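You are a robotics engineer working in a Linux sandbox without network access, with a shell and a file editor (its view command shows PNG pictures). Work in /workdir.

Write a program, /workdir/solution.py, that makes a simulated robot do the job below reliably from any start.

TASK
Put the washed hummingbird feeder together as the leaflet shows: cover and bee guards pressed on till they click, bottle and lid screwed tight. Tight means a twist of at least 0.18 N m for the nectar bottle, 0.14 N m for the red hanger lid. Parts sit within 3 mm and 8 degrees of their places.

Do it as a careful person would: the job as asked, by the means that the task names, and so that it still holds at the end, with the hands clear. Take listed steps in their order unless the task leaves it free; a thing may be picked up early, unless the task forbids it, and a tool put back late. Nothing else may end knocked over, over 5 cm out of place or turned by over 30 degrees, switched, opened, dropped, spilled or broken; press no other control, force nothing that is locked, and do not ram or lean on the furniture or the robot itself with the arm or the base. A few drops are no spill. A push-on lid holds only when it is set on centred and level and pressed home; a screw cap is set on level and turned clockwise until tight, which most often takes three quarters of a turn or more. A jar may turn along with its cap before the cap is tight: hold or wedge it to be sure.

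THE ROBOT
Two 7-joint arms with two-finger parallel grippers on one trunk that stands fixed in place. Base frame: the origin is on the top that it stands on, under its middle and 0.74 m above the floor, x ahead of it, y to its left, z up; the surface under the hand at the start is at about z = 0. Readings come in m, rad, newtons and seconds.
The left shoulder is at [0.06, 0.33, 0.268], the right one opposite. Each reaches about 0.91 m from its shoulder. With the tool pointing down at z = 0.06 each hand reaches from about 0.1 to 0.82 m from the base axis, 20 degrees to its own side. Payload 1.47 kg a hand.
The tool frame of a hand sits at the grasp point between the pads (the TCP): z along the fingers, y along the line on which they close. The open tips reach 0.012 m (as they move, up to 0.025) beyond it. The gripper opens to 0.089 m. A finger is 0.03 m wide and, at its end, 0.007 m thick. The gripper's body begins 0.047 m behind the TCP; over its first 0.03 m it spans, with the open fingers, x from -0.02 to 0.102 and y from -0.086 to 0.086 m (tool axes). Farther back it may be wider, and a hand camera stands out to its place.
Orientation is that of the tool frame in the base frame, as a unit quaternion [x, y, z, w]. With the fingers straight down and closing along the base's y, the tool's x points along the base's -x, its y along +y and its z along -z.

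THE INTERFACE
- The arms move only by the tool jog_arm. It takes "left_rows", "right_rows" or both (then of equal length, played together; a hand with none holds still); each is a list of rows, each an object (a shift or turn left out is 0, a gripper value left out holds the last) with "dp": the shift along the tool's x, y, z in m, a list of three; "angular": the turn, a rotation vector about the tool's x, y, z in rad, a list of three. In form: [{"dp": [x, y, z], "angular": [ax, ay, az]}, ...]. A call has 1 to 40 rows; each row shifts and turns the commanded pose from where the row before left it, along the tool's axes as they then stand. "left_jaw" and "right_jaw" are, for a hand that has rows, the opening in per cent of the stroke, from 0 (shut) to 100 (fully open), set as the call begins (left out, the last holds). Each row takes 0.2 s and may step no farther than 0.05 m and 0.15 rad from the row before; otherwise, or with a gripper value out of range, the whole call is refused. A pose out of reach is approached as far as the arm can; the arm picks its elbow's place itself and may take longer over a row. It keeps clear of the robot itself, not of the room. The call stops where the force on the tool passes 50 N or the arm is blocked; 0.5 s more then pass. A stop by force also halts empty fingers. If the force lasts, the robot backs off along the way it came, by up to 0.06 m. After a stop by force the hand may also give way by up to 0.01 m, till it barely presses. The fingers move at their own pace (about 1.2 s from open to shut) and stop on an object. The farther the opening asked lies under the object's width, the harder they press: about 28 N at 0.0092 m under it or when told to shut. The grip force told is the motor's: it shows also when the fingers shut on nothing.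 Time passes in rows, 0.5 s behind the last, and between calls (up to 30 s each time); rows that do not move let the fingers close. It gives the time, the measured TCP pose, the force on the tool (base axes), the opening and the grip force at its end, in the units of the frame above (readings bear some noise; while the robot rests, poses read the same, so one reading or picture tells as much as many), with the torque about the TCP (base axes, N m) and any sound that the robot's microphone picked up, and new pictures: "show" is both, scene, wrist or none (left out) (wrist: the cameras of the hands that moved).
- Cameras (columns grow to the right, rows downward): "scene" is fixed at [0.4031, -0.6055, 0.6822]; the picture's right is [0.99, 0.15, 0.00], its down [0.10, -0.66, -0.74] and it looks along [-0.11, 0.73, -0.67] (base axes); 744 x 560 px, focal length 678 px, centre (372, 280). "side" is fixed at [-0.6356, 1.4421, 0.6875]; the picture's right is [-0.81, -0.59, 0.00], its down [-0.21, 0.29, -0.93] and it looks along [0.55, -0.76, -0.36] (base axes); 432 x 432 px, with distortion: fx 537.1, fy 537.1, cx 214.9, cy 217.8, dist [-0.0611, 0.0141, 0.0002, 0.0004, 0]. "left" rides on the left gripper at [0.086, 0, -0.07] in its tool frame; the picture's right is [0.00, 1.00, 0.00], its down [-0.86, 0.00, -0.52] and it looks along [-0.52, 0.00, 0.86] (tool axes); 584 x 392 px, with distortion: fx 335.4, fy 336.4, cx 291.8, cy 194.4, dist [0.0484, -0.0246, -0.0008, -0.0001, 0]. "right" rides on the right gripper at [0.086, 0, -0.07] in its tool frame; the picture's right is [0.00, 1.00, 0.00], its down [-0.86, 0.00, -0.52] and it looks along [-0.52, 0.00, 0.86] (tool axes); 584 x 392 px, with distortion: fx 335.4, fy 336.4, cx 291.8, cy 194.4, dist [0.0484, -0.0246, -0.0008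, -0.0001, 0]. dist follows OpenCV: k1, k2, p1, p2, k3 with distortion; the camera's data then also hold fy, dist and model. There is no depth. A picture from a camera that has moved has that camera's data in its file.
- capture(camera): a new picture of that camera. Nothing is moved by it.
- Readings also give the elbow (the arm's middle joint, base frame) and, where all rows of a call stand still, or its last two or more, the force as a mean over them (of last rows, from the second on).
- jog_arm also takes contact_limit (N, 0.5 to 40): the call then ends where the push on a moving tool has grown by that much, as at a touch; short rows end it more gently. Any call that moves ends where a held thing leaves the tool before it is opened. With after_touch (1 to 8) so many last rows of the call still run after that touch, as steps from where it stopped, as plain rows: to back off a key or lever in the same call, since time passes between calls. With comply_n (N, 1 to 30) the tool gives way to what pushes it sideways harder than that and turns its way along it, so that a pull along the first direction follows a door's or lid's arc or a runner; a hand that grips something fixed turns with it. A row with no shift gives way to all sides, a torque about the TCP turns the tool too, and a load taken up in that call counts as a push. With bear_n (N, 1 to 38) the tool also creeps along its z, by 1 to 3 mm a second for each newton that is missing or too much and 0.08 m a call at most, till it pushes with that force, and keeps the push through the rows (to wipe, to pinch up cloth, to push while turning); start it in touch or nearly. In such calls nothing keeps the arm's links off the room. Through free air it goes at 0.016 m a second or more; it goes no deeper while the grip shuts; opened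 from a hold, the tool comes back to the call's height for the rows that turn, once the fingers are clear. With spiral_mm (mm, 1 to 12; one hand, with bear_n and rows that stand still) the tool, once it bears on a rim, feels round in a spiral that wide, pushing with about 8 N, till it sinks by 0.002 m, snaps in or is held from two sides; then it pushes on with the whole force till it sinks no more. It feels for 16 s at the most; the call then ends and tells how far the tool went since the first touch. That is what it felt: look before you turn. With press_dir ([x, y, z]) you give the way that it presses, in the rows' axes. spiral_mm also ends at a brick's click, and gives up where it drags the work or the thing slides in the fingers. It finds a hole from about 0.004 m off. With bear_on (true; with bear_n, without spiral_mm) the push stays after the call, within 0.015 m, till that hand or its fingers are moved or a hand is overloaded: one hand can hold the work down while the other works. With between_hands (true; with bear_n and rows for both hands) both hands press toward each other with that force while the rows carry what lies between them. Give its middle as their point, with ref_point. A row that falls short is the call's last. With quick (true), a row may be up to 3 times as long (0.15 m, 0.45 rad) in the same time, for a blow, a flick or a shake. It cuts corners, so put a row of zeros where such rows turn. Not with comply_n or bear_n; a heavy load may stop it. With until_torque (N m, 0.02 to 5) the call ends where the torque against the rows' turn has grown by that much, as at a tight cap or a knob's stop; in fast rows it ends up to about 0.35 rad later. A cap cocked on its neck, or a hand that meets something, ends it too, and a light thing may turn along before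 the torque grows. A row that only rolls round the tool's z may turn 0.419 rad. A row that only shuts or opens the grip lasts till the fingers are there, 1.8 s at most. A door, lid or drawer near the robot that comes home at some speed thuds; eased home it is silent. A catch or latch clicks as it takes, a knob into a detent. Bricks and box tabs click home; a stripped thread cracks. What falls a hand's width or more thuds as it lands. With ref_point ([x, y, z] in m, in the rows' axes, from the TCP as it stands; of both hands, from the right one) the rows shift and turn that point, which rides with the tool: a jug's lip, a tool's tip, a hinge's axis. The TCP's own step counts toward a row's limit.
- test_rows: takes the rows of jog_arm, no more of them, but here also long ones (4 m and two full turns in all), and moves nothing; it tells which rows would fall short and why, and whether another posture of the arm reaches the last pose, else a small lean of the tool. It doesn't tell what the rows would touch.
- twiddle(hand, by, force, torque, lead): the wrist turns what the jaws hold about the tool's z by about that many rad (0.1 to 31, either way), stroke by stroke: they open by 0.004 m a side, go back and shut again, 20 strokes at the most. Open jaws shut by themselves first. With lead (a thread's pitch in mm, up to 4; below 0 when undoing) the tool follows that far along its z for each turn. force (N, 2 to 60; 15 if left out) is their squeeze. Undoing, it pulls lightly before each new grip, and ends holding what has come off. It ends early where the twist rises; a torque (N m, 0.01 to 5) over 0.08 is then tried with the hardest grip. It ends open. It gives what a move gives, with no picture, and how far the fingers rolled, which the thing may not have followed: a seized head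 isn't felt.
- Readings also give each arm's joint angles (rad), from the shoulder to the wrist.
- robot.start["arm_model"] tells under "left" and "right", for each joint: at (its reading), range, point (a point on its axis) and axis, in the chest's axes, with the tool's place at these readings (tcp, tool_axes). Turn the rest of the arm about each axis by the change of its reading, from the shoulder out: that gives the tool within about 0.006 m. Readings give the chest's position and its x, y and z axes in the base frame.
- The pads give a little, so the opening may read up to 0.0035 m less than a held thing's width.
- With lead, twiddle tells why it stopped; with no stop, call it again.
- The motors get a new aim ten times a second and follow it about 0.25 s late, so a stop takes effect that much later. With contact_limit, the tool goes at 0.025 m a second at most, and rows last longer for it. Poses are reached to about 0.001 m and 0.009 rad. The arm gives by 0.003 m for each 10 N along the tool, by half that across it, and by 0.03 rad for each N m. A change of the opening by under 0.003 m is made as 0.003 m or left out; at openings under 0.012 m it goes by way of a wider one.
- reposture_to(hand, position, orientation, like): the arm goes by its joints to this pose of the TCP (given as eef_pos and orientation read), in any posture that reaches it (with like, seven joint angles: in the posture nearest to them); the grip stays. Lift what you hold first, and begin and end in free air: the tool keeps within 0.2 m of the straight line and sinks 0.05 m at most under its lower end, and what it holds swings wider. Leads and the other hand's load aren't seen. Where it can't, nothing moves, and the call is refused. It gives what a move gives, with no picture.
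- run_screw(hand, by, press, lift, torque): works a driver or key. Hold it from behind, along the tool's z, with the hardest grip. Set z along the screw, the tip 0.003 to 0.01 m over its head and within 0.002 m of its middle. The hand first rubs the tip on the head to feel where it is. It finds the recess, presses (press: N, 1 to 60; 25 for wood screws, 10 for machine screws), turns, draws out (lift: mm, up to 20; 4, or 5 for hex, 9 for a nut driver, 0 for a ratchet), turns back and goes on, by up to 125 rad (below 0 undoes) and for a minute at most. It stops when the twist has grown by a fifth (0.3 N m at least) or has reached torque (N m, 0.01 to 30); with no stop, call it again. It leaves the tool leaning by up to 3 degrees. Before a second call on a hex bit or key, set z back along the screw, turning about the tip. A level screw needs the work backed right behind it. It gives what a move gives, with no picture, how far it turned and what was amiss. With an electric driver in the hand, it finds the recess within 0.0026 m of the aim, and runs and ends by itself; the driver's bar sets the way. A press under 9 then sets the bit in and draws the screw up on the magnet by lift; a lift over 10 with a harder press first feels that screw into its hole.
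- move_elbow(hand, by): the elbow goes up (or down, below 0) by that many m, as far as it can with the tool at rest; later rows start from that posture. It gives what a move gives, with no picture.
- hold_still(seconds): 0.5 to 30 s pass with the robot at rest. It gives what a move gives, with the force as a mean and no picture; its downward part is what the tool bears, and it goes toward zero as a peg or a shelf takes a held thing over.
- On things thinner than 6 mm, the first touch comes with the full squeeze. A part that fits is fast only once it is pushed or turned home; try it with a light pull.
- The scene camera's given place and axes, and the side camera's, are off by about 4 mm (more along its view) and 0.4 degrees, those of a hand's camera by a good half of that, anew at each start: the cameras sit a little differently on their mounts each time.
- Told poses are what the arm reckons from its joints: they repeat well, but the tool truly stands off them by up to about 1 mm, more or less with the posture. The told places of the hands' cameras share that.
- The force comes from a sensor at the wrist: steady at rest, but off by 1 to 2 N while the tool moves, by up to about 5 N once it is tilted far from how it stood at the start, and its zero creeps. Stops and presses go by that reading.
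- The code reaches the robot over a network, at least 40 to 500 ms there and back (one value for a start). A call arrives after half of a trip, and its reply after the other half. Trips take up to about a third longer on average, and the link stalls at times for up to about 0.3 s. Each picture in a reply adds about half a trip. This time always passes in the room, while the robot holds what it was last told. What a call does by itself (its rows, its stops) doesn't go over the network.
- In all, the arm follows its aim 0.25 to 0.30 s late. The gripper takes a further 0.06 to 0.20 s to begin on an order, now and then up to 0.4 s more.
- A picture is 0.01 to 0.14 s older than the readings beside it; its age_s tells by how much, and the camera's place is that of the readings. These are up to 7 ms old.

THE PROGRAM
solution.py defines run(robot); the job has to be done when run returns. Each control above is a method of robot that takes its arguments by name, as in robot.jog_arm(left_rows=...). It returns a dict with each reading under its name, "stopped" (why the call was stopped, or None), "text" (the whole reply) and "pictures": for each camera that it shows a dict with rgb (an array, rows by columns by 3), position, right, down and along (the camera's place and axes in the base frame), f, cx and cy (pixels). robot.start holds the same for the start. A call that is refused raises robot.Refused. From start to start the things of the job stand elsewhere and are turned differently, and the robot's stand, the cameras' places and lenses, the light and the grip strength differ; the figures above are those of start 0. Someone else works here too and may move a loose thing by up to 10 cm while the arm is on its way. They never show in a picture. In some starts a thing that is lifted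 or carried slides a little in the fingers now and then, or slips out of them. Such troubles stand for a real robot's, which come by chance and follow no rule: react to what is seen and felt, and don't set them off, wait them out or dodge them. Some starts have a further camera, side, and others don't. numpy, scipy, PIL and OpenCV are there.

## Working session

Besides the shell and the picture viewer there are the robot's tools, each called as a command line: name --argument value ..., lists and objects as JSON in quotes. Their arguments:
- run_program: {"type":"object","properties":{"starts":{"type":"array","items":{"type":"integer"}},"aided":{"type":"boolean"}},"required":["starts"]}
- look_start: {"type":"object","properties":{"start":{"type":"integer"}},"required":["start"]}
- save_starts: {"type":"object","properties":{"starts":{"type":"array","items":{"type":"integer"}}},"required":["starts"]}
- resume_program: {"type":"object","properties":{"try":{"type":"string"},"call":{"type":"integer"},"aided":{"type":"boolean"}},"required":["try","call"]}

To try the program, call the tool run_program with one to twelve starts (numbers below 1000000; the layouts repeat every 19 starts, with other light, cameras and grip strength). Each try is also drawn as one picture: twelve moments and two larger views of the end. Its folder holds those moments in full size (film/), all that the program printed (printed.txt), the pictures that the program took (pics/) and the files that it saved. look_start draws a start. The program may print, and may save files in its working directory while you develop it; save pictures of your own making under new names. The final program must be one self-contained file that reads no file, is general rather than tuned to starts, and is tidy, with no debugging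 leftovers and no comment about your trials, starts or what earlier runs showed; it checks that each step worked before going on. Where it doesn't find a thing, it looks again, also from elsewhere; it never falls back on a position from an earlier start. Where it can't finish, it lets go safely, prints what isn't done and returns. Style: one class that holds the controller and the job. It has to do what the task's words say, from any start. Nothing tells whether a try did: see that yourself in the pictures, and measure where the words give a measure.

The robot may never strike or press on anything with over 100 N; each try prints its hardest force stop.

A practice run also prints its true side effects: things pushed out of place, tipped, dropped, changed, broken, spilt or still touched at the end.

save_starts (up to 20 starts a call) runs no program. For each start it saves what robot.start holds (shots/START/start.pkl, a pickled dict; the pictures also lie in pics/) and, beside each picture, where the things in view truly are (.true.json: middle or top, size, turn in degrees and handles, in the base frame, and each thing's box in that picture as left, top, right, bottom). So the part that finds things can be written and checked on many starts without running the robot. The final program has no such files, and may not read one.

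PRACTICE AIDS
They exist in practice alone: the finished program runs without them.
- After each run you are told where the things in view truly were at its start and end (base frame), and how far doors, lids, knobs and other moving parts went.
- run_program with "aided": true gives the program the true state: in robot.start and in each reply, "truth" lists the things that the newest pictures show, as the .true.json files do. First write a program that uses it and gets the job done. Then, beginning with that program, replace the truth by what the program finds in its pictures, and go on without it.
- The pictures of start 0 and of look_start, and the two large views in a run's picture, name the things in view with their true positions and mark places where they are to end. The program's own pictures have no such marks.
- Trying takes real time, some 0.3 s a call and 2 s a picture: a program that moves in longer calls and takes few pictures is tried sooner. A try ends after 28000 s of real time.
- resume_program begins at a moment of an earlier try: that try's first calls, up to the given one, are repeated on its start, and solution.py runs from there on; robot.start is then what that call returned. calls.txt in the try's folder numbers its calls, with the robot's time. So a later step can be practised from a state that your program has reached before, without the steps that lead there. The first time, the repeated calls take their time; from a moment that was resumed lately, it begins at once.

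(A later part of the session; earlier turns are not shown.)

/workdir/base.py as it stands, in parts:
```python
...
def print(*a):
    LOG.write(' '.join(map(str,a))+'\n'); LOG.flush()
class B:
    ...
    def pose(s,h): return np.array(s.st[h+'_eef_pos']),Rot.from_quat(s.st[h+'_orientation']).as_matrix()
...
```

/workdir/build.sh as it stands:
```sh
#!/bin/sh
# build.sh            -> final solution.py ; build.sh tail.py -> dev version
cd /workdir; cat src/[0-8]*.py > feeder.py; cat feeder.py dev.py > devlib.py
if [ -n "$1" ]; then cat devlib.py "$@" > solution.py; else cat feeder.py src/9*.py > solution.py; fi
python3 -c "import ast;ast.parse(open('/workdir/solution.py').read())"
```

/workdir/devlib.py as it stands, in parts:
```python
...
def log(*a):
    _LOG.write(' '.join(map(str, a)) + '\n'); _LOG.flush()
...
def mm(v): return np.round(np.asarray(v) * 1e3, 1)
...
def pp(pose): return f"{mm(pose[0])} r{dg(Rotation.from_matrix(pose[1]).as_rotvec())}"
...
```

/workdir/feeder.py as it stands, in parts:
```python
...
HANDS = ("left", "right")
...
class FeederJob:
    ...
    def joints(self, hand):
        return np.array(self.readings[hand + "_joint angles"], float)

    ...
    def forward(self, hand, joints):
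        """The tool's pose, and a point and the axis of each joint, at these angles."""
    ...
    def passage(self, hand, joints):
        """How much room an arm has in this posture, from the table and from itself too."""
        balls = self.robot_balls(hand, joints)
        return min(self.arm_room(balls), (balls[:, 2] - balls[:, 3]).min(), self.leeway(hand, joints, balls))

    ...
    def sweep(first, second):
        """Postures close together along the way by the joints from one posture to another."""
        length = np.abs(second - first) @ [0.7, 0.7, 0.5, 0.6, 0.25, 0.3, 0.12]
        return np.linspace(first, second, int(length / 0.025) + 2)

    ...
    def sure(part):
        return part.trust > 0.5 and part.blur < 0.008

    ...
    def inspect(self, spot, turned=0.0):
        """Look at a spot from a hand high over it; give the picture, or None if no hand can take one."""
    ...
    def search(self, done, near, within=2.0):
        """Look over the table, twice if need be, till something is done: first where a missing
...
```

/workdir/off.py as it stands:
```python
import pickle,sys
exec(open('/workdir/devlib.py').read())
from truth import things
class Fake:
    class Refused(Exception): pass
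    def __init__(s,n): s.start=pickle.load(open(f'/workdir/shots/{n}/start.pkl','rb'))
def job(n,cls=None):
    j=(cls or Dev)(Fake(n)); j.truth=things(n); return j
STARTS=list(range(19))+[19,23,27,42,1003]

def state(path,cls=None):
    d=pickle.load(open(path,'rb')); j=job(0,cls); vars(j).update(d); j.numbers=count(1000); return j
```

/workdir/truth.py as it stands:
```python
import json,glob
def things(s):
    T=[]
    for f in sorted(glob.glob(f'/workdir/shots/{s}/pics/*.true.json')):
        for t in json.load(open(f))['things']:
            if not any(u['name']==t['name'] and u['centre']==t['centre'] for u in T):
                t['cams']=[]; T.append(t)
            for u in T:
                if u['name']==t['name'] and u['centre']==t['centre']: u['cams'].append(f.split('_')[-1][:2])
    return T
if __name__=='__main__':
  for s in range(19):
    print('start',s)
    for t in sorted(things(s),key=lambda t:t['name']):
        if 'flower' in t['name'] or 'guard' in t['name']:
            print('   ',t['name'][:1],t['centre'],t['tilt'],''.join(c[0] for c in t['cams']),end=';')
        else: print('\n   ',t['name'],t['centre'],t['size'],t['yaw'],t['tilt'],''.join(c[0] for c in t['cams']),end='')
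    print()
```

```bash
cd /workdir; ./build.sh xr.py; cat > t25.py <<'EOF'
exec(open('off.py').read())
j=state('runs/033_start300/state020.pkl')
print(pp(j.leaflet), j.wall)
j.readings['right_joint angles']=[1.44,-0.32,0.01,2.11,0,1.35,0]
j.readings['left_joint angles']=[-1.04,-0.51,0,2.31,0,1.34,0]
for h in HANDS:
    p,R=j.forward(h,j.joints(h))[0]; j.readings[h+'_eef_pos']=p; j.readings[h+'_orientation']=Rotation.from_matrix(R).as_quat()
for p in j.parts: print(p.kind, mm(p.pose[0]), round(p.trust,2), mm(p.blur))
class Stop(Exception): pass
def travel(plan):
    print('PLAN',plan.hand,pp(plan.poses[0]),plan.postures,'route',plan.route); 
    q0=j.joints(plan.hand)
    for q in plan.route:
        print('  leg', np.round([j.passage(plan.hand,x) for x in j.sweep(q0,q)[::4]],3)); q0=q
    raise Stop
j.travel=travel
for p in j.parts:
    if not j.sure(p):
        print(p.kind, mm(p.pose[0]))
        try: j.inspect(p.pose[0])
        except Stop: pass
print(j.chains['right'].limits)
EOF
python3 t25.py; python3 - <<'EOF'
import glob,re,numpy as np
Q=[]
for f in glob.glob('/workdir/runs/03[0-3]*/log.txt')+glob.glob('/workdir/runs/02[5-9]*/log.txt'):
    for l in open(f):
        m=re.search(r' repo +([lr]) .* q\[([^]]*)\]',l)
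        if m: Q.append((f[14:-8],np.array(m[2].split(),float),l[:20]))
print(len(Q)); 
for f,q,l in Q:
    if q[5]<0.3: print(f,q,l)
EOF
```

```text
[ 639.3 -385.6    0. ] r[  0.    0.  175.2] (array([ 0., -1.,  0.]), np.float64(0.5042956032178223))
cover [326.2 216.8   0. ] 0.77 17.6
lid [244.1  51.8   0. ] 0.94 19.1
basin [587.8  15.1   0. ] 0.82 15.8
flower [642.5  26.4   0. ] 0.95 15.3
flower [406.2   2.1   0. ] 0.95 17.7
flower [646.  -34.3   0. ] 0.95 15.7
flower [ 803.1 -182.2    0. ] 0.95 15.7
guard [636.7  92.8   0. ] 0.94 14.9
perch [821.5  67.    0. ] 0.85 6.2
guard [446.  -46.4   0. ] 0.95 5.9
bottle [ 529.1 -150.2   28. ] 0.95 5.4
guard [356.4  36.7   0. ] 0.95 5.5
guard [454.5  68.8   0. ] 0.94 6.0
guard [425.7  52.7   0. ] 0.83 17.2
flower [ -26.7 -337.9    0. ] 0.83 7.5
seal [135.3 -67.8   0. ] 0.79 5.2
seal [ 91.1 -93.2   0. ] 0.79 21.4
cover [326.2 216.8   0. ]
PLAN left [298.3 228.7 345.9] r[165.  -33.6  44.2] [array([ 0.4025, -1.2582,  0.    ,  2.7222, -0.0001,  1.1541,  0.0001])] route [array([ 0.4025, -1.2582,  0.    ,  2.7222, -0.0001,  1.1541,  0.0001])]
  leg [0.13  0.123 0.118 0.116 0.118 0.122 0.131 0.142 0.153 0.15  0.147 0.144 0.14  0.137 0.134 0.131 0.127 0.124 0.121]
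lid [244.1  51.8   0. ]
PLAN right [230.9  24.4 345.9] r[-135.6  -85.2  -36.3] [array([ 0.4533, -0.8077,  0.5   ,  2.4702,  0.5788,  0.9403, -0.4487])] route [array([ 1.1215, -0.0338,  0.    ,  2.1634, -0.0001,  1.0119, -0.4487]), array([ 0.3555, -0.8176,  0.5   ,  2.3201,  0.5818,  1.0966, -0.4617]), array([ 0.4533, -0.8077,  0.5   ,  2.4702,  0.5788,  0.9403, -0.4487])]
  leg [0.021 0.034 0.048 0.061 0.075 0.088 0.1  ]
  leg [0.103 0.091 0.08  0.069 0.059 0.051 0.043 0.037 0.031 0.027 0.025 0.023 0.021 0.021 0.021 0.024 0.027]
  leg [0.029 0.023 0.018]
basin [587.8  15.1   0. ]
PLAN right [562.4  -1.5 345.9] r[-159.2  -47.4  -42.7] [array([ 0.5792,  0.032 ,  0.    ,  1.8685,  0.0001,  0.7175, -0.0004])] route [array([ 0.5792,  0.032 ,  0.    ,  1.8685,  0.0001,  0.7175, -0.0004])]
  leg [0.021 0.03  0.039 0.049 0.058 0.068 0.077 0.085 0.093 0.095 0.095 0.095 0.094]
flower [642.5  26.4   0. ]
PLAN right [616.6  10.5 345.9] r[-160.3  -45.1  -42.9] [array([ 0.5491,  0.2111,  0.    ,  1.6445,  0.0001,  0.7623, -0.0003])] route [array([ 0.5491,  0.2111,  0.    ,  1.6445,  0.0001,  0.7623, -0.0003])]
  leg [0.021 0.032 0.043 0.054 0.064 0.075 0.085 0.095 0.105 0.113 0.117 0.12  0.121 0.121 0.12 ]
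flower [406.2   2.1   0. ]
PLAN right [384.3 -18.9 345.9] r[-152.1  -61.2  -40.8] [array([ 0.1651, -0.5585,  0.5   ,  2.3458,  0.4309,  0.8016, -0.3218])] route [array([ 0.7651, -0.0338,  0.    ,  2.1634, -0.0001,  1.0119, -0.3218]), array([ 0.1651, -0.5585,  0.5   ,  2.3458,  0.4309,  0.8016, -0.3218])]
  leg [0.021 0.031 0.042 0.053 0.064 0.074 0.084 0.093 0.096]
  leg [0.097 0.089 0.082 0.075 0.07  0.065 0.062 0.059 0.058 0.058 0.058 0.06  0.063 0.067]
flower [646.  -34.3   0. ]
PLAN right [618.9 -48.  345.9] r[-163.   -38.8  -43.7] [array([ 0.4673,  0.1192,  0.    ,  1.7626,  0.0001,  0.7361, -0.0003])] route [array([ 0.4673,  0.1192,  0.    ,  1.7626,  0.0001,  0.7361, -0.0003])]
  leg [0.021 0.031 0.04  0.05  0.06  0.07  0.079 0.088 0.097 0.1   0.101 0.102 0.101 0.099 0.096]
flower [ 803.1 -182.2    0. ]
PLAN right [ 773.3 -188.1  345.9] r[-170.3  -16.8  -45.6] [array([ 0.1963,  0.5042,  0.    ,  1.2252,  0.0001,  0.8885, -0.0003])] route [array([ 0.1963,  0.5042,  0.    ,  1.2252,  0.0001,  0.8885, -0.0003])]
  leg [0.021 0.032 0.044 0.056 0.067 0.079 0.09  0.1   0.11  0.116 0.12  0.123 0.127 0.129 0.13  0.127 0.124 0.12  0.114 0.107 0.099 0.09 ]
guard [636.7  92.8   0. ]
PLAN left [608.6 104.3 345.9] r[165.3 -32.7  44.3] [array([ 0.3904,  0.008 ,  0.    ,  1.8965, -0.    ,  0.7136, -0.0001])] route [array([ 0.3904,  0.008 ,  0.    ,  1.8965, -0.    ,  0.7136, -0.0001])]
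  leg [0.13  0.14  0.151 0.162 0.173 0.177 0.177 0.177 0.177 0.177 0.177 0.177 0.177 0.177 0.177 0.177 0.177 0.177 0.177]
guard [425.7  52.7   0. ]
PLAN right [404.7  30.7 345.9] r[-150.3  -64.3  -40.3] [array([ 0.8081, -0.3085,  0.    ,  2.2203,  0.0001,  0.7062, -0.0004])] route [array([ 0.8081, -0.3085,  0.    ,  2.2203,  0.0001,  0.7062, -0.0004])]
  leg [0.021 0.023 0.025 0.028 0.032 0.036 0.041 0.042]
seal [ 91.1 -93.2   0. ]
PLAN right [110.1  52.2 314.8] r[135.3 118.7   0. ] [array([ 1.4288, -0.3176,  0.01  ,  2.1144,  0.0031,  1.3447, -0.0033])] route []
[[-3.0543  3.0543]
 [-2.0246  2.0595]
 [-3.0543  3.0543]
 [-0.0524  3.1591]
 [-3.0543  3.0543]
 [-1.6581  3.1067]
 [-3.0543  3.0543]]
9016
033_start304 [ 1.25 -0.9  -0.13  2.23  2.73 -1.38 -2.51] 9 t37 repo  l [225.1
033_start304 [ 0.1  -0.83 -0.27  2.28 -1.35 -1.23  1.62] 10 t44 repo  l [235.
033_start304 [ 0.13 -1.03  0.1   2.47 -2.68 -1.33  2.35] 15 t62 repo  r [ 155
033_start304 [ 0.18 -0.74  0.07  2.33 -1.78 -0.65  1.56] 18 t71 repo  r [333.
033_start304 [ 0.24 -0.45  0.04  2.19 -0.87  0.03  0.76] 19 t73 repo  r [ 547
033_start304 [ 0.24 -1.02  0.08  2.46 -2.74 -1.3   2.44] 177 t482 repo  r [ 1
033_start304 [ 0.83 -0.54 -0.17  1.73  2.81 -1.51 -2.63] 181 t497 repo  l [29
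033_start304 [-0.95 -0.64  0.06  1.96 -1.   -1.57  1.98] 182 t504 repo  l [28
033_start304 [-0.39 -0.65  0.08  2.04 -2.   -0.52  2.09] 204 t553 repo  r [ 4
033_start302 [ 1.17 -1.02 -0.1   2.46  2.7  -1.3  -2.4 ] 7 t25 repo  l [222.1
033_start302 [ 1.   -0.79 -0.06  2.37  1.82 -0.62 -1.61] 14 t46 repo  l [420.
033_start302 [ 0.86 -0.58 -0.04  2.31  0.89  0.05 -0.79] 15 t48 repo  l [430.
033_start309 [1.08 0.18 0.1  2.3  0.04 0.28 0.01] 319 t677 repo  l [ 2
033_start309 [ 1.15 -0.01  0.05  2.71  0.16 -0.34 -0.09] 320 t679 repo  l [ 2
033_start309 [ 1.13  0.18  0.06  2.7   0.11 -0.53 -0.05] 321 t680 repo  l [ 2
033_start309 [ 1.15  0.08  0.04  2.44  0.09  0.23 -0.08] 332 t704 repo  l [ 2
033_start308 [ 1.3   0.21 -0.96  2.17  0.11  0.29  0.16] 390 t805 repo  l [62
033_start308 [ 1.31  0.44 -0.95  2.13  0.69  0.28 -0.26] 391 t807 repo  l [62
033_start308 [ 1.34  0.68 -0.95  2.09  1.34  0.26 -0.73] 392 t808 repo  l [62
033_start310 [ 0.26  0.78  0.05  1.7   0.5  -0.02 -0.51] 266 t495 repo  l [76
033_start310 [-0.07  0.48  0.49  2.39  0.11 -0.45 -0.36] 267 t497 repo  l [59
033_start310 [-0.02  0.54  0.47  2.04 -0.11  0.24 -0.13] 273 t508 repo  l [60
033_start310 [ 0.58  0.38 -0.05  2.36  0.61 -0.42 -0.3 ] 370 t690 repo  r [ 5
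031_start3 [ 0.3  -0.11 -0.03  2.72 -0.04  0.05 -0.08] 345 t632 repo  l [48
031_start3 [-0.05  0.46 -0.01  2.65 -0.06 -0.93  0.01] 346 t634 repo  l [57
031_start3 [-0.35  0.6   0.01  2.31 -1.02 -0.99  0.25] 356 t651 repo  l [60
031_start3 [-0.56  0.73 -0.03  1.96 -1.92 -1.08  0.51] 357 t652 repo  l [51
031_start3 [-0.3   0.56 -0.04  2.44 -1.01 -1.11  0.24] 363 t663 repo  l [56
031_start3 [-0.06  0.4  -0.03  2.92 -0.1  -1.13 -0.01] 364 t665 repo  l [48
031_start3 [-0.05  0.25 -0.03  2.65 -0.09 -0.4  -0.01] 375 t684 repo  l [54
033_start300 [ 0.28 -1.15 -0.09  2.5   1.94 -0.1  -2.09] 20 t75 repo  r [ 391
033_start300 [-0.52 -0.87  0.68  2.2   1.58  0.18 -1.48] 185 t463 repo  r [ 4
027_start3 [ 0.55 -1.11  0.16  2.65 -2.29 -1.24  1.98] 393 t734 repo  l [ 3
027_start3 [-0.2  -0.61  0.6   2.42 -1.84 -0.68  1.53] 398 t744 repo  l [33
027_start3 [-0.96 -0.11  1.05  2.21 -1.32 -0.13  1.03] 399 t746 repo  l [62
027_start3 [ 0.97 -1.04  0.07  2.43 -2.75 -1.34  2.44] 409 t767 repo  r [  
027_start3 [ 0.45 -1.14  0.05  2.48 -1.78 -0.39  1.59] 415 t778 repo  r [22
027_start3 [ 0.55 -1.11  0.16  2.65 -2.29 -1.24  1.97] 699 t1300 repo  l [ 
027_start3 [ 0.09 -0.75  0.09  2.4  -1.54 -0.57  1.31] 702 t1305 repo  l [3
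027_start3 [-0.43 -0.4   0.06  2.17 -0.76  0.07  0.65] 703 t1306 repo  l [5
027_start3 [ 0.98 -1.03  0.07  2.43 -2.76 -1.34  2.45] 712 t1325 repo  r [ 
027_start3 [ 0.47 -1.14  0.05  2.49 -1.78 -0.37  1.58] 715 t1330 repo  r [2
027_start3 [ 0.55 -1.13  0.12  2.66 -2.32 -1.25  1.98] 841 t1585 repo  r [ 
027_start3 [ 0.5  -0.95  0.13  2.2  -2.36 -1.45  2.17] 878 t1643 repo  r [ 
027_start3 [ 0.23 -0.77  0.1   2.01 -1.77 -0.64  1.87] 879 t1645 repo  r [2
027_start3 [-0.04 -0.59  0.08  1.84 -1.16  0.2   1.57] 880 t1647 repo  r [ 
027_start3 [ 0.53 -1.14  0.13  2.66 -2.31 -1.26  1.97] 962 t1807 repo  r [ 
027_start3 [ 0.48 -0.95  0.14  2.2  -2.35 -1.47  2.15] 1000 t1869 repo  r [
027_start3 [ 0.19 -0.76  0.12  1.96 -1.76 -0.61  1.87] 1001 t1871 repo  r [
027_start3 [-0.04 -0.58  0.08  1.74 -1.16  0.28  1.56] 1002 t1873 repo  r [
027_start3 [ 0.14  0.11 -0.02  2.59 -0.05  0.13 -0.1 ] 1197 t2210 repo  l [
027_start3 [ 0.06  0.25  0.    2.81 -0.14 -0.55 -0.08] 1198 t2211 repo  l [
027_start3 [ 0.01  0.39  0.01  3.03 -0.2  -1.23 -0.08] 1199 t2213 repo  l [
027_start3 [ 0.04  0.25  0.03  2.74 -0.12 -0.49  0.03] 1209 t2230 repo  l [
027_start3 [ 0.15  0.11 -0.04  2.45 -0.06  0.26  0.16] 1210 t2232 repo  l [
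025_start103 [ 0.76  0.38  0.    2.1  -0.55  0.18  1.69] 302 t645 repo  l [48
025_start103 [ 0.6   0.36  0.01  2.37 -1.04 -0.5   0.5 ] 303 t647 repo  l [39
025_start103 [ 0.6   0.31  0.05  2.22 -0.86  0.25  0.18] 313 t668 repo  l [49
027_start10 [ 0.55 -1.13  0.13  2.66 -2.32 -1.25  1.98] 158 t314 repo  l [ 3
027_start10 [ 0.49 -1.09  0.08  2.64 -1.55 -0.5   1.32] 165 t329 repo  l [20
027_start10 [ 0.4  -1.05  0.05  2.64 -0.72  0.24  0.62] 166 t330 repo  l [39
027_start10 [ 0.76 -1.14  0.07  2.65 -2.41 -1.2   2.07] 171 t342 repo  l [ 2
027_start10 [ 0.65 -1.11  0.06  2.64 -1.62 -0.43  1.04] 177 t353 repo  l [17
027_start10 [ 0.7  -1.14  0.05  2.64 -2.44 -1.18  2.11] 289 t581 repo  r [  
027_start10 [ 0.62 -1.11  0.04  2.63 -1.69 -0.39  1.11] 296 t595 repo  r [19
027_start10 [ 0.76 -1.14  0.07  2.65 -2.4  -1.2   2.07] 384 t772 repo  r [  
027_start10 [ 0.34 -1.21  0.05  2.62 -1.6  -0.27  1.39] 387 t778 repo  r [27
028_start7 [ 2.52 -1.16 -0.05  2.66  2.42 -1.21 -2.08] 291 t588 repo  l [ 6
028_start7 [ 2.46 -1.08 -0.05  2.46  2.48 -1.25 -2.22] 308 t620 repo  l [ 6
028_start7 [ 1.96 -0.98 -0.    2.45  1.45 -0.23 -0.81] 309 t623 repo  l [ 5
025_start12 [ 2.66 -1.14 -0.06  2.64  2.45 -1.15 -2.15] 482 t1024 repo  r [ 
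025_start12 [ 1.88 -1.21 -0.04  2.64  1.71 -0.31 -1.51] 485 t1030 repo  r [1
025_start12 [ 0.76 -1.14  0.07  2.65 -2.4  -1.2   2.07] 685 t1380 repo  r [ 
025_start12 [ 0.58 -0.93  0.04  2.55 -1.62 -0.55  1.39] 688 t1385 repo  r [2
025_start12 [ 0.39 -0.74  0.03  2.47 -0.78  0.1   0.67] 689 t1387 repo  r [ 
025_start12 [ 0.76 -1.14  0.07  2.65 -2.4  -1.2   2.07] 902 t1755 repo  r [ 
025_start12 [ 0.58 -0.93  0.04  2.55 -1.61 -0.55  1.38] 905 t1760 repo  r [2
025_start12 [ 0.4  -0.74  0.03  2.47 -0.77  0.11  0.66] 906 t1762 repo  r [ 
025_start12 [ 0.76 -1.14  0.07  2.65 -2.4  -1.2   2.07] 1113 t2119 repo  r [
025_start12 [ 0.57 -0.93  0.05  2.55 -1.61 -0.55  1.4 ] 1116 t2123 repo  r [
025_start12 [ 0.4  -0.74  0.04  2.47 -0.76  0.11  0.66] 1117 t2125 repo  r [
027_start0 [ 0.98 -1.04  0.07  2.43 -2.76 -1.34  2.46] 217 t429 repo  r [  
027_start0 [ 0.73 -1.22  0.05  2.51 -2.   -0.63  1.78] 220 t435 repo  r [ 8
027_start0 [ 0.57 -1.4   0.04  2.56 -1.36  0.15  1.21] 221 t436 repo  r [ 2
027_start0 [ 2.66 -1.13 -0.06  2.64  2.45 -1.16 -2.14] 515 t1044 repo  r [ 
027_start0 [ 2.37 -1.03 -0.06  2.42  2.78 -1.32 -2.5 ] 526 t1067 repo  r [ 
027_start0 [ 1.65 -0.63 -0.04  2.17  1.88 -0.62 -1.7 ] 529 t1073 repo  r [2
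027_start0 [ 0.95 -0.24 -0.03  1.93  0.93  0.08 -0.84] 530 t1075 repo  r [4
027_start0 [ 0.72 -1.14  0.06  2.65 -2.42 -1.2   2.08] 799 t1636 repo  r [ 
027_start0 [ 0.56 -0.94  0.04  2.55 -1.62 -0.54  1.4 ] 804 t1646 repo  r [2
027_start0 [ 0.39 -0.74  0.04  2.47 -0.77  0.11  0.67] 805 t1648 repo  r [ 
027_start0 [ 0.98 -1.04  0.07  2.43 -2.75 -1.34  2.45] 817 t1675 repo  r [ 
027_start0 [ 0.73 -1.21  0.06  2.49 -2.02 -0.63  1.8 ] 820 t1682 repo  r [ 
027_start0 [ 0.56 -1.39  0.03  2.56 -1.36  0.14  1.21] 821 t1684 repo  r [ 
027_start0 [ 0.69 -1.12 -0.    2.46  2.76 -1.43 -2.35] 1359 t2691 repo  l [
027_start0 [ 0.47 -1.2  -0.01  2.49  2.04 -0.65 -1.74] 1362 t2696 repo  l [
027_start0 [ 0.19 -1.3  -0.    2.52  1.36  0.16 -1.16] 1363 t2698 repo  l [
027_start0 [-0.11 -0.09  0.06  2.25 -0.06  0.2   0.05] 1372 t2712 repo  l [
027_start0 [-0.1  -0.24  0.05  2.69 -0.07 -0.35  0.06] 1373 t2713 repo  l [
025_start104 [ 0.31  0.35 -0.01  2.41  0.26 -0.41 -0.13] 287 t588 repo  r [ 6
029_start17 [ 1.01  0.11 -0.38  2.44 -0.48  0.16  0.65] 475 t883 repo  l [46
029_start17 [ 1.27  0.24 -0.92  2.72 -0.83 -0.67  0.48] 476 t885 repo  l [42
029_start17 [ 1.18  0.25 -0.86  2.71 -0.91 -0.71  0.47] 484 t899 repo  l [42
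029_start17 [ 0.92  0.11 -0.43  2.44 -0.46  0.15  0.46] 494 t918 repo  l [50
028_start3 [ 0.76 -1.14  0.06  2.65 -2.4  -1.2   2.06] 400 t729 repo  r [  
028_start3 [ 0.46 -0.8   0.05  2.41 -1.61 -0.67  1.21] 411 t746 repo  r [23
028_start3 [ 0.17 -0.47  0.01  2.17 -0.87 -0.13  0.4 ] 412 t748 repo  r [ 5
026_start18 [ 0.72 -1.14  0.06  2.65 -2.42 -1.2   2.09] 15 t49 repo  r [  32
026_start18 [ 0.06 -1.06 -0.08  2.57 -1.85 -0.32  0.93] 18 t57 repo  r [ 377
026_start18 [ 0.76 -1.14  0.07  2.65 -2.41 -1.2   2.08] 36 t105 repo  l [ 20
026_start18 [ 0.35 -1.21  0.05  2.63 -1.6  -0.26  1.38] 39 t114 repo  l [274
025_start10 [ 0.54 -1.14  0.12  2.66 -2.32 -1.26  1.97] 335 t672 repo  l [ 3
025_start10 [ 0.46 -0.95  0.08  2.57 -1.56 -0.57  1.33] 339 t680 repo  l [22
025_start10 [ 0.34 -0.77  0.05  2.49 -0.76  0.1   0.65] 340 t682 repo  l [45
025_start10 [ 0.76 -1.14  0.07  2.65 -2.4  -1.2   2.08] 348 t698 repo  r [  
025_start10 [ 0.3  -1.24  0.05  2.64 -1.56 -0.24  1.35] 351 t704 repo  r [ 2
025_start10 [-1.14 -0.91  0.01  1.99  2.8  -1.65 -2.52] 389 t777 repo  l [ 2
025_start10 [-1.25 -1.12  0.    2.17  2.05 -0.86 -1.85] 390 t778 repo  l [-8
025_start10 [-1.46 -1.34  0.    2.35  1.32 -0.01 -1.19] 391 t780 repo  l [  
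026_start202 [ 0.68  0.32  0.04  2.14 -0.18  0.29  0.02] 419 t934 repo  l [49
026_start202 [ 0.63  0.28  0.04  2.54 -0.32 -0.47  0.12] 420 t936 repo  l [44
026_start202 [ 0.62  0.13  0.08  2.35 -0.19  0.28  0.14] 430 t956 repo  l [46
026_start203 [ 0.32  0.16  0.02  2.74  0.3  -0.54 -0.11] 403 t740 repo  r [ 5
026_start203 [ 0.31  0.06 -0.03  2.45  0.16  0.23 -0.11] 414 t763 repo  r [ 5
026_start208 [ 0.72 -1.14  0.06  2.65 -2.42 -1.2   2.08] 15 t50 repo  r [  32
026_start208 [ 0.06 -1.06 -0.09  2.58 -1.84 -0.32  0.92] 18 t58 repo  r [ 377
026_start208 [ 0.95 -1.09  0.03  2.46 -2.74 -1.42  2.33] 29 t92 repo  r [  30
026_start208 [ 0.98 -1.11  0.04  2.62 -2.53 -1.09  2.26] 39 t119 repo  r [  2
026_start208 [ 0.14 -0.75  0.03  2.47 -1.66 -0.41  0.88] 48 t142 repo  r [407
026_start208 [ 0.6   0.3  -0.04  2.54  0.02 -0.18  0.2 ] 353 t739 repo  r [48
026_start208 [ 0.62  0.41 -0.    2.83  0.17 -1.05  0.02] 354 t741 repo  r [ 4
026_start208 [ 0.58  0.26  0.02  2.6   0.17 -0.35  0.02] 363 t758 repo  r [48
026_start208 [-0.03 -0.22  0.53  3.02  0.32 -0.34  0.02] 512 t1032 repo  r [ 
026_start208 [ 0.92  0.24 -0.01  2.53  0.37 -0.36 -0.2 ] 541 t1103 repo  r [4
026_start208 [ 0.88  0.26  0.03  2.57  0.34 -0.49 -0.15] 547 t1114 repo  r [4
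026_start208 [ 0.9   0.11 -0.06  2.37  0.15  0.26 -0.13] 557 t1134 repo  r [4
025_start102 [ 0.55 -1.13  0.12  2.66 -2.32 -1.25  1.97] 332 t738 repo  l [ 3
025_start102 [ 0.85 -0.9   0.08  2.47 -1.56 -0.69  1.33] 337 t748 repo  l [ 5
025_start102 [ 1.16 -0.69  0.03  2.3  -0.81 -0.12  0.68] 338 t750 repo  l [ 1
025_start102 [ 1.48 -0.24 -0.01  2.68  0.03 -0.35 -0.03] 340 t754 repo  l [ 1
025_start102 [ 0.54 -1.13  0.13  2.65 -2.32 -1.25  1.98] 429 t931 repo  l [ 3
025_start102 [ 0.49 -0.96  0.34  2.47 -1.57 -0.73  1.37] 434 t940 repo  l [ 7
025_start102 [ 0.39 -0.82  0.56  2.29 -0.78 -0.24  0.74] 435 t942 repo  l [ 1
025_start102 [ 0.32 -0.66  0.78  2.12 -0.03  0.27  0.14] 436 t944 repo  l [ 2
025_start102 [ 1.49 -0.47  0.01  2.71  0.05 -0.15 -0.04] 591 t1264 repo  l [ 
025_start102 [ 1.52 -0.35 -0.02  2.78  0.04 -0.34 -0.04] 592 t1266 repo  l [ 
025_start102 [ 0.68 -0.4  -0.03  2.62  0.02  0.22 -0.04] 595 t1271 repo  l [4
025_start18 [ 0.72 -1.14  0.06  2.65 -2.42 -1.2   2.08] 14 t47 repo  r [  32
025_start18 [ 0.06 -1.06 -0.09  2.57 -1.84 -0.33  0.92] 17 t55 repo  r [ 377
025_start18 [ 0.76 -1.14  0.07  2.64 -2.41 -1.2   2.08] 35 t102 repo  l [ 21
025_start18 [ 0.35 -1.2   0.05  2.62 -1.62 -0.26  1.4 ] 38 t111 repo  l [274
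025_start18 [ 0.51 -1.09  0.19  2.63 -2.26 -1.21  1.99] 328 t704 repo  r [ 4
025_start18 [ 0.35 -1.13  0.12  2.66 -1.5  -0.39  1.31] 330 t710 repo  r [25
025_start18 [ 0.56 -1.1   0.18  2.64 -2.27 -1.23  1.97] 526 t1132 repo  r [ 
028_start10 [ 0.86 -0.02 -0.14  2.56 -0.01  0.22 -0.33] 525 t968 repo  r [41
028_start10 [ 0.71 -0.   -0.22  2.97 -0.02 -0.59  0.01] 526 t970 repo  r [ 4
028_start10 [ 0.7  -0.16 -0.17  2.99  0.08 -0.36 -0.08] 532 t980 repo  r [ 4
027_start7 [-0.14 -0.09  0.09  2.24 -0.08  0.2   0.07] 89 t215 repo  r [ 64
027_start7 [-0.13 -0.24  0.06  2.69 -0.13 -0.35  0.11] 90 t217 repo  r [ 57
027_start7 [-0.68 -0.4   0.    2.53 -0.1   0.22  0.08] 98 t237 repo  r [ 44
027_start7 [-0.14 -1.02  0.09  2.45 -2.74 -1.29  2.44] 403 t1037 repo  r [ 
027_start7 [ 0.09 -0.79  0.07  2.38 -1.81 -0.64  1.62] 406 t1047 repo  r [3
027_start7 [ 0.35 -0.58  0.05  2.31 -0.88  0.05  0.79] 407 t1049 repo  r [4
027_start7 [ 0.72 -1.01  0.14  2.43 -2.63 -1.37  2.27] 412 t1065 repo  r [ 
027_start7 [ 0.01 -1.03  0.06  2.42 -2.78 -1.32  2.5 ] 416 t1080 repo  l [1
027_start7 [ 0.39 -1.1   0.11  2.47 -1.93 -0.64  1.66] 419 t1088 repo  r [1
027_start7 [ 0.14 -1.2   0.07  2.5  -1.31  0.15  1.13] 420 t1090 repo  r [ 
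027_start7 [ 0.48 -1.11  0.22  2.4  -1.84 -0.44  1.93] 425 t1102 repo  l [1
027_start7 [ 0.76 -1.13  0.07  2.64 -2.41 -1.2   2.08] 431 t1117 repo  l [ 
027_start7 [ 0.66 -1.1   0.05  2.64 -1.63 -0.42  1.04] 438 t1136 repo  l [1
025_start13 [ 0.32  0.16 -0.    2.74  0.24 -0.56 -0.08] 330 t751 repo  r [ 5
025_start13 [ 0.33  0.06 -0.04  2.45  0.15  0.23 -0.1 ] 341 t779 repo  r [ 5
025_start13 [-0.86 -1.11  0.01  2.46 -2.75 -1.42  2.34] 454 t1079 repo  l [1
025_start13 [-0.26 -0.49  0.02  2.02 -1.84 -0.73  1.57] 457 t1085 repo  l [4
025_start13 [-0.22  0.15  0.67  1.57 -1.17  0.08  0.95] 458 t1088 repo  l [6
025_start13 [-0.86 -1.11  0.01  2.46 -2.75 -1.43  2.34] 686 t1600 repo  l [1
025_start13 [-0.26 -0.5   0.02  2.03 -1.84 -0.72  1.57] 689 t1607 repo  l [4
025_start13 [-0.14  0.14  0.57  1.58 -1.13  0.06  0.92] 690 t1609 repo  l [6
025_start13 [-0.86 -1.11  0.01  2.46 -2.75 -1.43  2.34] 922 t2109 repo  l [1
025_start13 [-0.26 -0.5   0.02  2.03 -1.83 -0.72  1.56] 925 t2116 repo  l [4
025_start13 [-0.15  0.14  0.58  1.58 -1.11  0.05  0.9 ] 926 t2118 repo  l [6
025_start13 [-0.85 -1.11  0.01  2.46 -2.76 -1.42  2.34] 1154 t2623 repo  l [
025_start13 [-0.28 -0.5   0.04  2.03 -1.83 -0.73  1.57] 1157 t2629 repo  l [
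025_start13 [-0.21  0.15  0.66  1.57 -1.17  0.07  0.94] 1158 t2632 repo  l [
027_start1 [ 0.41 -1.09  0.02  2.45 -2.75 -1.4   2.37] 286 t716 repo  l [10
027_start1 [ 0.01 -1.24  0.02  2.54 -1.81 -0.48  1.57] 289 t725 repo  l [29
027_start1 [ 0.76 -1.14  0.07  2.65 -2.4  -1.2   2.07] 327 t822 repo  l [ 2
027_start1 [ 0.8  -1.04  0.06  2.62 -1.6  -0.57  1.13] 330 t830 repo  l [ 9
027_start1 [ 0.85 -0.95  0.04  2.61 -0.76  0.07  0.18] 331 t832 repo  l [27
027_start1 [ 0.4  -1.09  0.03  2.45 -2.74 -1.41  2.36] 475 t1213 repo  l [1
027_start1 [ 0.01 -1.24  0.02  2.55 -1.79 -0.48  1.53] 478 t1221 repo  l [2
027_start1 [ 0.76 -1.14  0.07  2.65 -2.4  -1.2   2.07] 516 t1322 repo  l [ 
027_start1 [ 0.8  -1.04  0.05  2.63 -1.6  -0.57  1.13] 519 t1330 repo  l [ 
027_start1 [ 0.85 -0.95  0.04  2.61 -0.77  0.07  0.18] 520 t1332 repo  l [2
027_start1 [ 0.76 -1.14  0.07  2.65 -2.4  -1.2   2.07] 704 t1853 repo  l [ 
027_start1 [ 0.79 -1.04  0.06  2.61 -1.62 -0.58  1.16] 707 t1862 repo  l [ 
027_start1 [ 0.86 -0.95  0.04  2.6  -0.79  0.07  0.2 ] 708 t1864 repo  l [2
026_start204 [ 0.86  0.01 -0.4   2.4   1.64  0.26 -1.91] 322 t659 repo  l [52
025_start109 [ 0.76 -1.13  0.07  2.64 -2.41 -1.2   2.08] 441 t1086 repo  r [ 
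025_start109 [ 0.33 -1.19  0.06  2.61 -1.62 -0.3   1.41] 444 t1093 repo  r [2
025_start109 [ 0.75 -1.14  0.07  2.65 -2.4  -1.2   2.07] 569 t1384 repo  r [ 
025_start109 [ 0.35 -1.19  0.05  2.62 -1.6  -0.29  1.38] 572 t1390 repo  r [2
025_start109 [ 0.76 -1.14  0.07  2.65 -2.4  -1.19  2.08] 709 t1706 repo  r [ 
025_start109 [ 0.36 -1.2   0.05  2.64 -1.56 -0.27  1.34] 712 t1712 repo  r [2
027_start17 [ 0.72 -1.14  0.06  2.65 -2.42 -1.2   2.08] 158 t309 repo  l [ 3
027_start17 [ 0.6  -1.16  0.04  2.66 -1.61 -0.42  1.39] 161 t315 repo  l [18
027_start17 [ 0.72 -1.14  0.06  2.65 -2.42 -1.2   2.09] 221 t436 repo  r [  
027_start17 [ 0.65 -1.15  0.04  2.66 -1.6  -0.43  1.37] 224 t441 repo  r [17
027_start17 [ 0.72 -1.14  0.06  2.65 -2.42 -1.2   2.09] 287 t566 repo  l [ 3
027_start17 [ 0.58 -1.15  0.04  2.65 -1.61 -0.44  1.38] 290 t572 repo  l [18
027_start17 [ 0.98 -1.03  0.06  2.43 -2.75 -1.34  2.45] 301 t595 repo  r [  
027_start17 [ 0.68 -0.92  0.05  2.44 -1.83 -0.63  1.64] 309 t609 repo  r [14
027_start17 [ 0.43 -0.81  0.03  2.47 -0.86  0.1   0.76] 310 t611 repo  r [ 4
027_start17 [ 0.72 -1.14  0.06  2.65 -2.42 -1.2   2.08] 506 t999 repo  r [  
027_start17 [ 0.64 -1.15  0.04  2.66 -1.6  -0.43  1.37] 509 t1005 repo  r [1
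027_start17 [ 0.72 -1.14  0.06  2.65 -2.42 -1.2   2.09] 579 t1144 repo  r [ 
027_start17 [ 0.64 -1.15  0.04  2.66 -1.61 -0.43  1.38] 582 t1149 repo  r [1
027_start17 [-0.61 -1.09  0.03  2.48 -2.75 -1.37  2.37] 849 t1672 repo  l [2
027_start17 [-0.24 -0.9   0.02  2.44 -1.83 -0.66  1.59] 860 t1695 repo  l [3
027_start17 [ 0.13 -0.71  0.02  2.4  -0.88  0.05  0.77] 861 t1697 repo  l [4
027_start17 [ 0.76 -1.13  0.06  2.65 -2.4  -1.2   2.06] 865 t1707 repo  r [ 
027_start17 [ 0.66 -1.1   0.04  2.64 -1.64 -0.42  1.05] 868 t1714 repo  r [1
027_start17 [ 0.51 -1.08  0.04  2.45 -2.74 -1.39  2.36] 934 t1845 repo  l [ 
027_start17 [ 0.38 -1.16  0.04  2.48 -2.01 -0.65  1.73] 937 t1850 repo  l [1
027_start17 [ 0.37 -1.24  0.01  2.51 -1.38  0.17  1.18] 938 t1852 repo  l [3
027_start17 [ 0.72 -1.14  0.06  2.65 -2.42 -1.2   2.08] 1025 t2018 repo  r [
027_start17 [ 0.52 -1.04  0.04  2.62 -1.61 -0.5   1.39] 1028 t2023 repo  r [
027_start17 [ 0.31 -0.95  0.03  2.59 -0.78  0.2   0.67] 1029 t2025 repo  r [
027_start17 [ 0.75 -1.14  0.07  2.65 -2.4  -1.2   2.07] 1038 t2043 repo  r [
027_start17 [ 0.74 -1.23  0.06  2.62 -1.61 -0.26  1.4 ] 1045 t2057 repo  r [
027_start17 [ 0.54 -1.13  0.13  2.66 -2.32 -1.25  1.98] 1243 t2425 repo  l [
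027_start17 [ 0.4  -0.83  0.08  2.47 -1.58 -0.58  1.35] 1246 t2430 repo  l [
027_start17 [ 0.24 -0.54  0.04  2.31 -0.75  0.06  0.64] 1247 t2432 repo  l [
027_start17 [ 0.72 -1.15  0.06  2.65 -2.42 -1.2   2.09] 1481 t2866 repo  r [
027_start17 [ 0.06 -1.06 -0.09  2.58 -1.83 -0.33  0.9 ] 1484 t2871 repo  r [
027_start17 [ 1.07 -1.09 -0.03  2.45  2.76 -1.38 -2.41] 1635 t3153 repo  l [
027_start17 [ 1.05 -1.   -0.04  2.26  2.78 -1.47 -2.48] 1638 t3158 repo  l [
027_start17 [ 0.3  -0.99 -0.04  2.31  2.1  -0.62 -2.4 ] 1639 t3160 repo  l [
027_start17 [ 0.54 -1.13  0.12  2.66 -2.32 -1.25  1.97] 1662 t3203 repo  l [
027_start17 [ 0.4  -0.83  0.07  2.48 -1.54 -0.59  1.3 ] 1665 t3208 repo  l [
027_start17 [ 0.22 -0.54  0.06  2.31 -0.74  0.06  0.64] 1666 t3210 repo  l [
027_start17 [ 0.76 -1.14  0.07  2.65 -2.4  -1.2   2.07] 1908 t3670 repo  l [
027_start17 [ 0.53 -0.89  0.04  2.52 -1.6  -0.55  1.38] 1911 t3675 repo  l [
027_start17 [ 0.3  -0.65  0.02  2.4  -0.79  0.1   0.68] 1912 t3677 repo  l [
027_start17 [ 0.97 -1.04  0.07  2.43 -2.75 -1.34  2.44] 1920 t3692 repo  l [
027_start17 [ 0.34 -1.02  0.06  2.43 -1.93 -0.5   1.19] 1930 t3709 repo  l [
027_start17 [ 1.07 -1.09 -0.03  2.45  2.76 -1.39 -2.41] 2052 t3943 repo  l [
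027_start17 [ 1.04 -1.   -0.03  2.26  2.78 -1.47 -2.48] 2055 t3948 repo  l [
027_start17 [ 0.29 -0.99 -0.04  2.3   2.11 -0.62 -2.4 ] 2056 t3950 repo  l [
027_start17 [ 0.55 -1.13  0.13  2.66 -2.32 -1.25  1.98] 2079 t3994 repo  l [
027_start17 [ 0.42 -0.88  0.08  2.51 -1.57 -0.58  1.35] 2082 t3999 repo  l [
027_start17 [ 0.3  -0.64  0.04  2.39 -0.76  0.09  0.65] 2083 t4001 repo  l [
027_start17 [ 2.53 -1.16 -0.06  2.65  2.42 -1.21 -2.08] 2249 t4326 repo  l [
027_start17 [ 2.04 -0.96 -0.03  2.65  1.62 -0.44 -0.8 ] 2258 t4344 repo  l [
027_start17 [ 0.55 -1.13  0.12  2.66 -2.32 -1.25  1.98] 2315 t4456 repo  r [
027_start17 [ 0.32 -0.81  0.07  2.46 -1.56 -0.59  1.32] 2320 t4465 repo  r [
027_start17 [ 0.07 -0.5   0.03  2.26 -0.77  0.07  0.65] 2321 t4466 repo  r [
027_start17 [ 0.98 -1.03  0.06  2.43 -2.75 -1.34  2.45] 2329 t4484 repo  l [
027_start17 [ 0.88 -0.56  0.02  2.14 -1.86 -0.75  1.64] 2339 t4503 repo  l [
027_start17 [ 0.73 -0.08  0.    1.84 -1.04 -0.19  0.94] 2340 t4505 repo  l [
027_start17 [ 0.54 -1.13  0.13  2.66 -2.32 -1.25  1.97] 2491 t4795 repo  l [
027_start17 [ 0.42 -0.88  0.08  2.51 -1.57 -0.58  1.34] 2494 t4800 repo  l [
027_start17 [ 0.29 -0.63  0.04  2.4  -0.75  0.07  0.64] 2495 t4802 repo  l [
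027_start17 [ 2.53 -1.15 -0.06  2.65  2.42 -1.21 -2.08] 2671 t5150 repo  r [
027_start17 [ 1.82 -0.89 -0.05  2.47  1.8  -0.34 -1.96] 2676 t5160 repo  r [
027_start17 [ 0.98 -1.03  0.06  2.43 -2.75 -1.34  2.45] 2759 t5318 repo  l [
027_start17 [ 0.35 -1.02  0.06  2.43 -1.94 -0.5   1.2 ] 2769 t5336 repo  l [
027_start17 [ 1.07 -1.08 -0.04  2.44  2.77 -1.39 -2.41] 2891 t5572 repo  l [
027_start17 [ 1.05 -1.   -0.04  2.26  2.78 -1.48 -2.47] 2894 t5577 repo  l [
027_start17 [ 0.3  -0.99 -0.04  2.3   2.1  -0.62 -2.4 ] 2895 t5579 repo  l [
027_start17 [ 0.55 -1.13  0.13  2.65 -2.32 -1.25  1.98] 2918 t5621 repo  l [
027_start17 [ 0.4  -0.83  0.08  2.48 -1.55 -0.59  1.31] 2921 t5627 repo  l [
027_start17 [ 0.23 -0.54  0.05  2.31 -0.74  0.06  0.63] 2922 t5628 repo  l [
027_start17 [ 2.53 -1.15 -0.06  2.65  2.42 -1.21 -2.08] 3098 t5965 repo  r [
027_start17 [ 1.83 -0.9  -0.06  2.48  1.77 -0.34 -1.94] 3103 t5974 repo  r [
027_start17 [ 0.98 -1.03  0.07  2.43 -2.75 -1.33  2.45] 3184 t6133 repo  l [
027_start17 [ 0.35 -1.02  0.06  2.43 -1.94 -0.5   1.2 ] 3190 t6143 repo  l [
```

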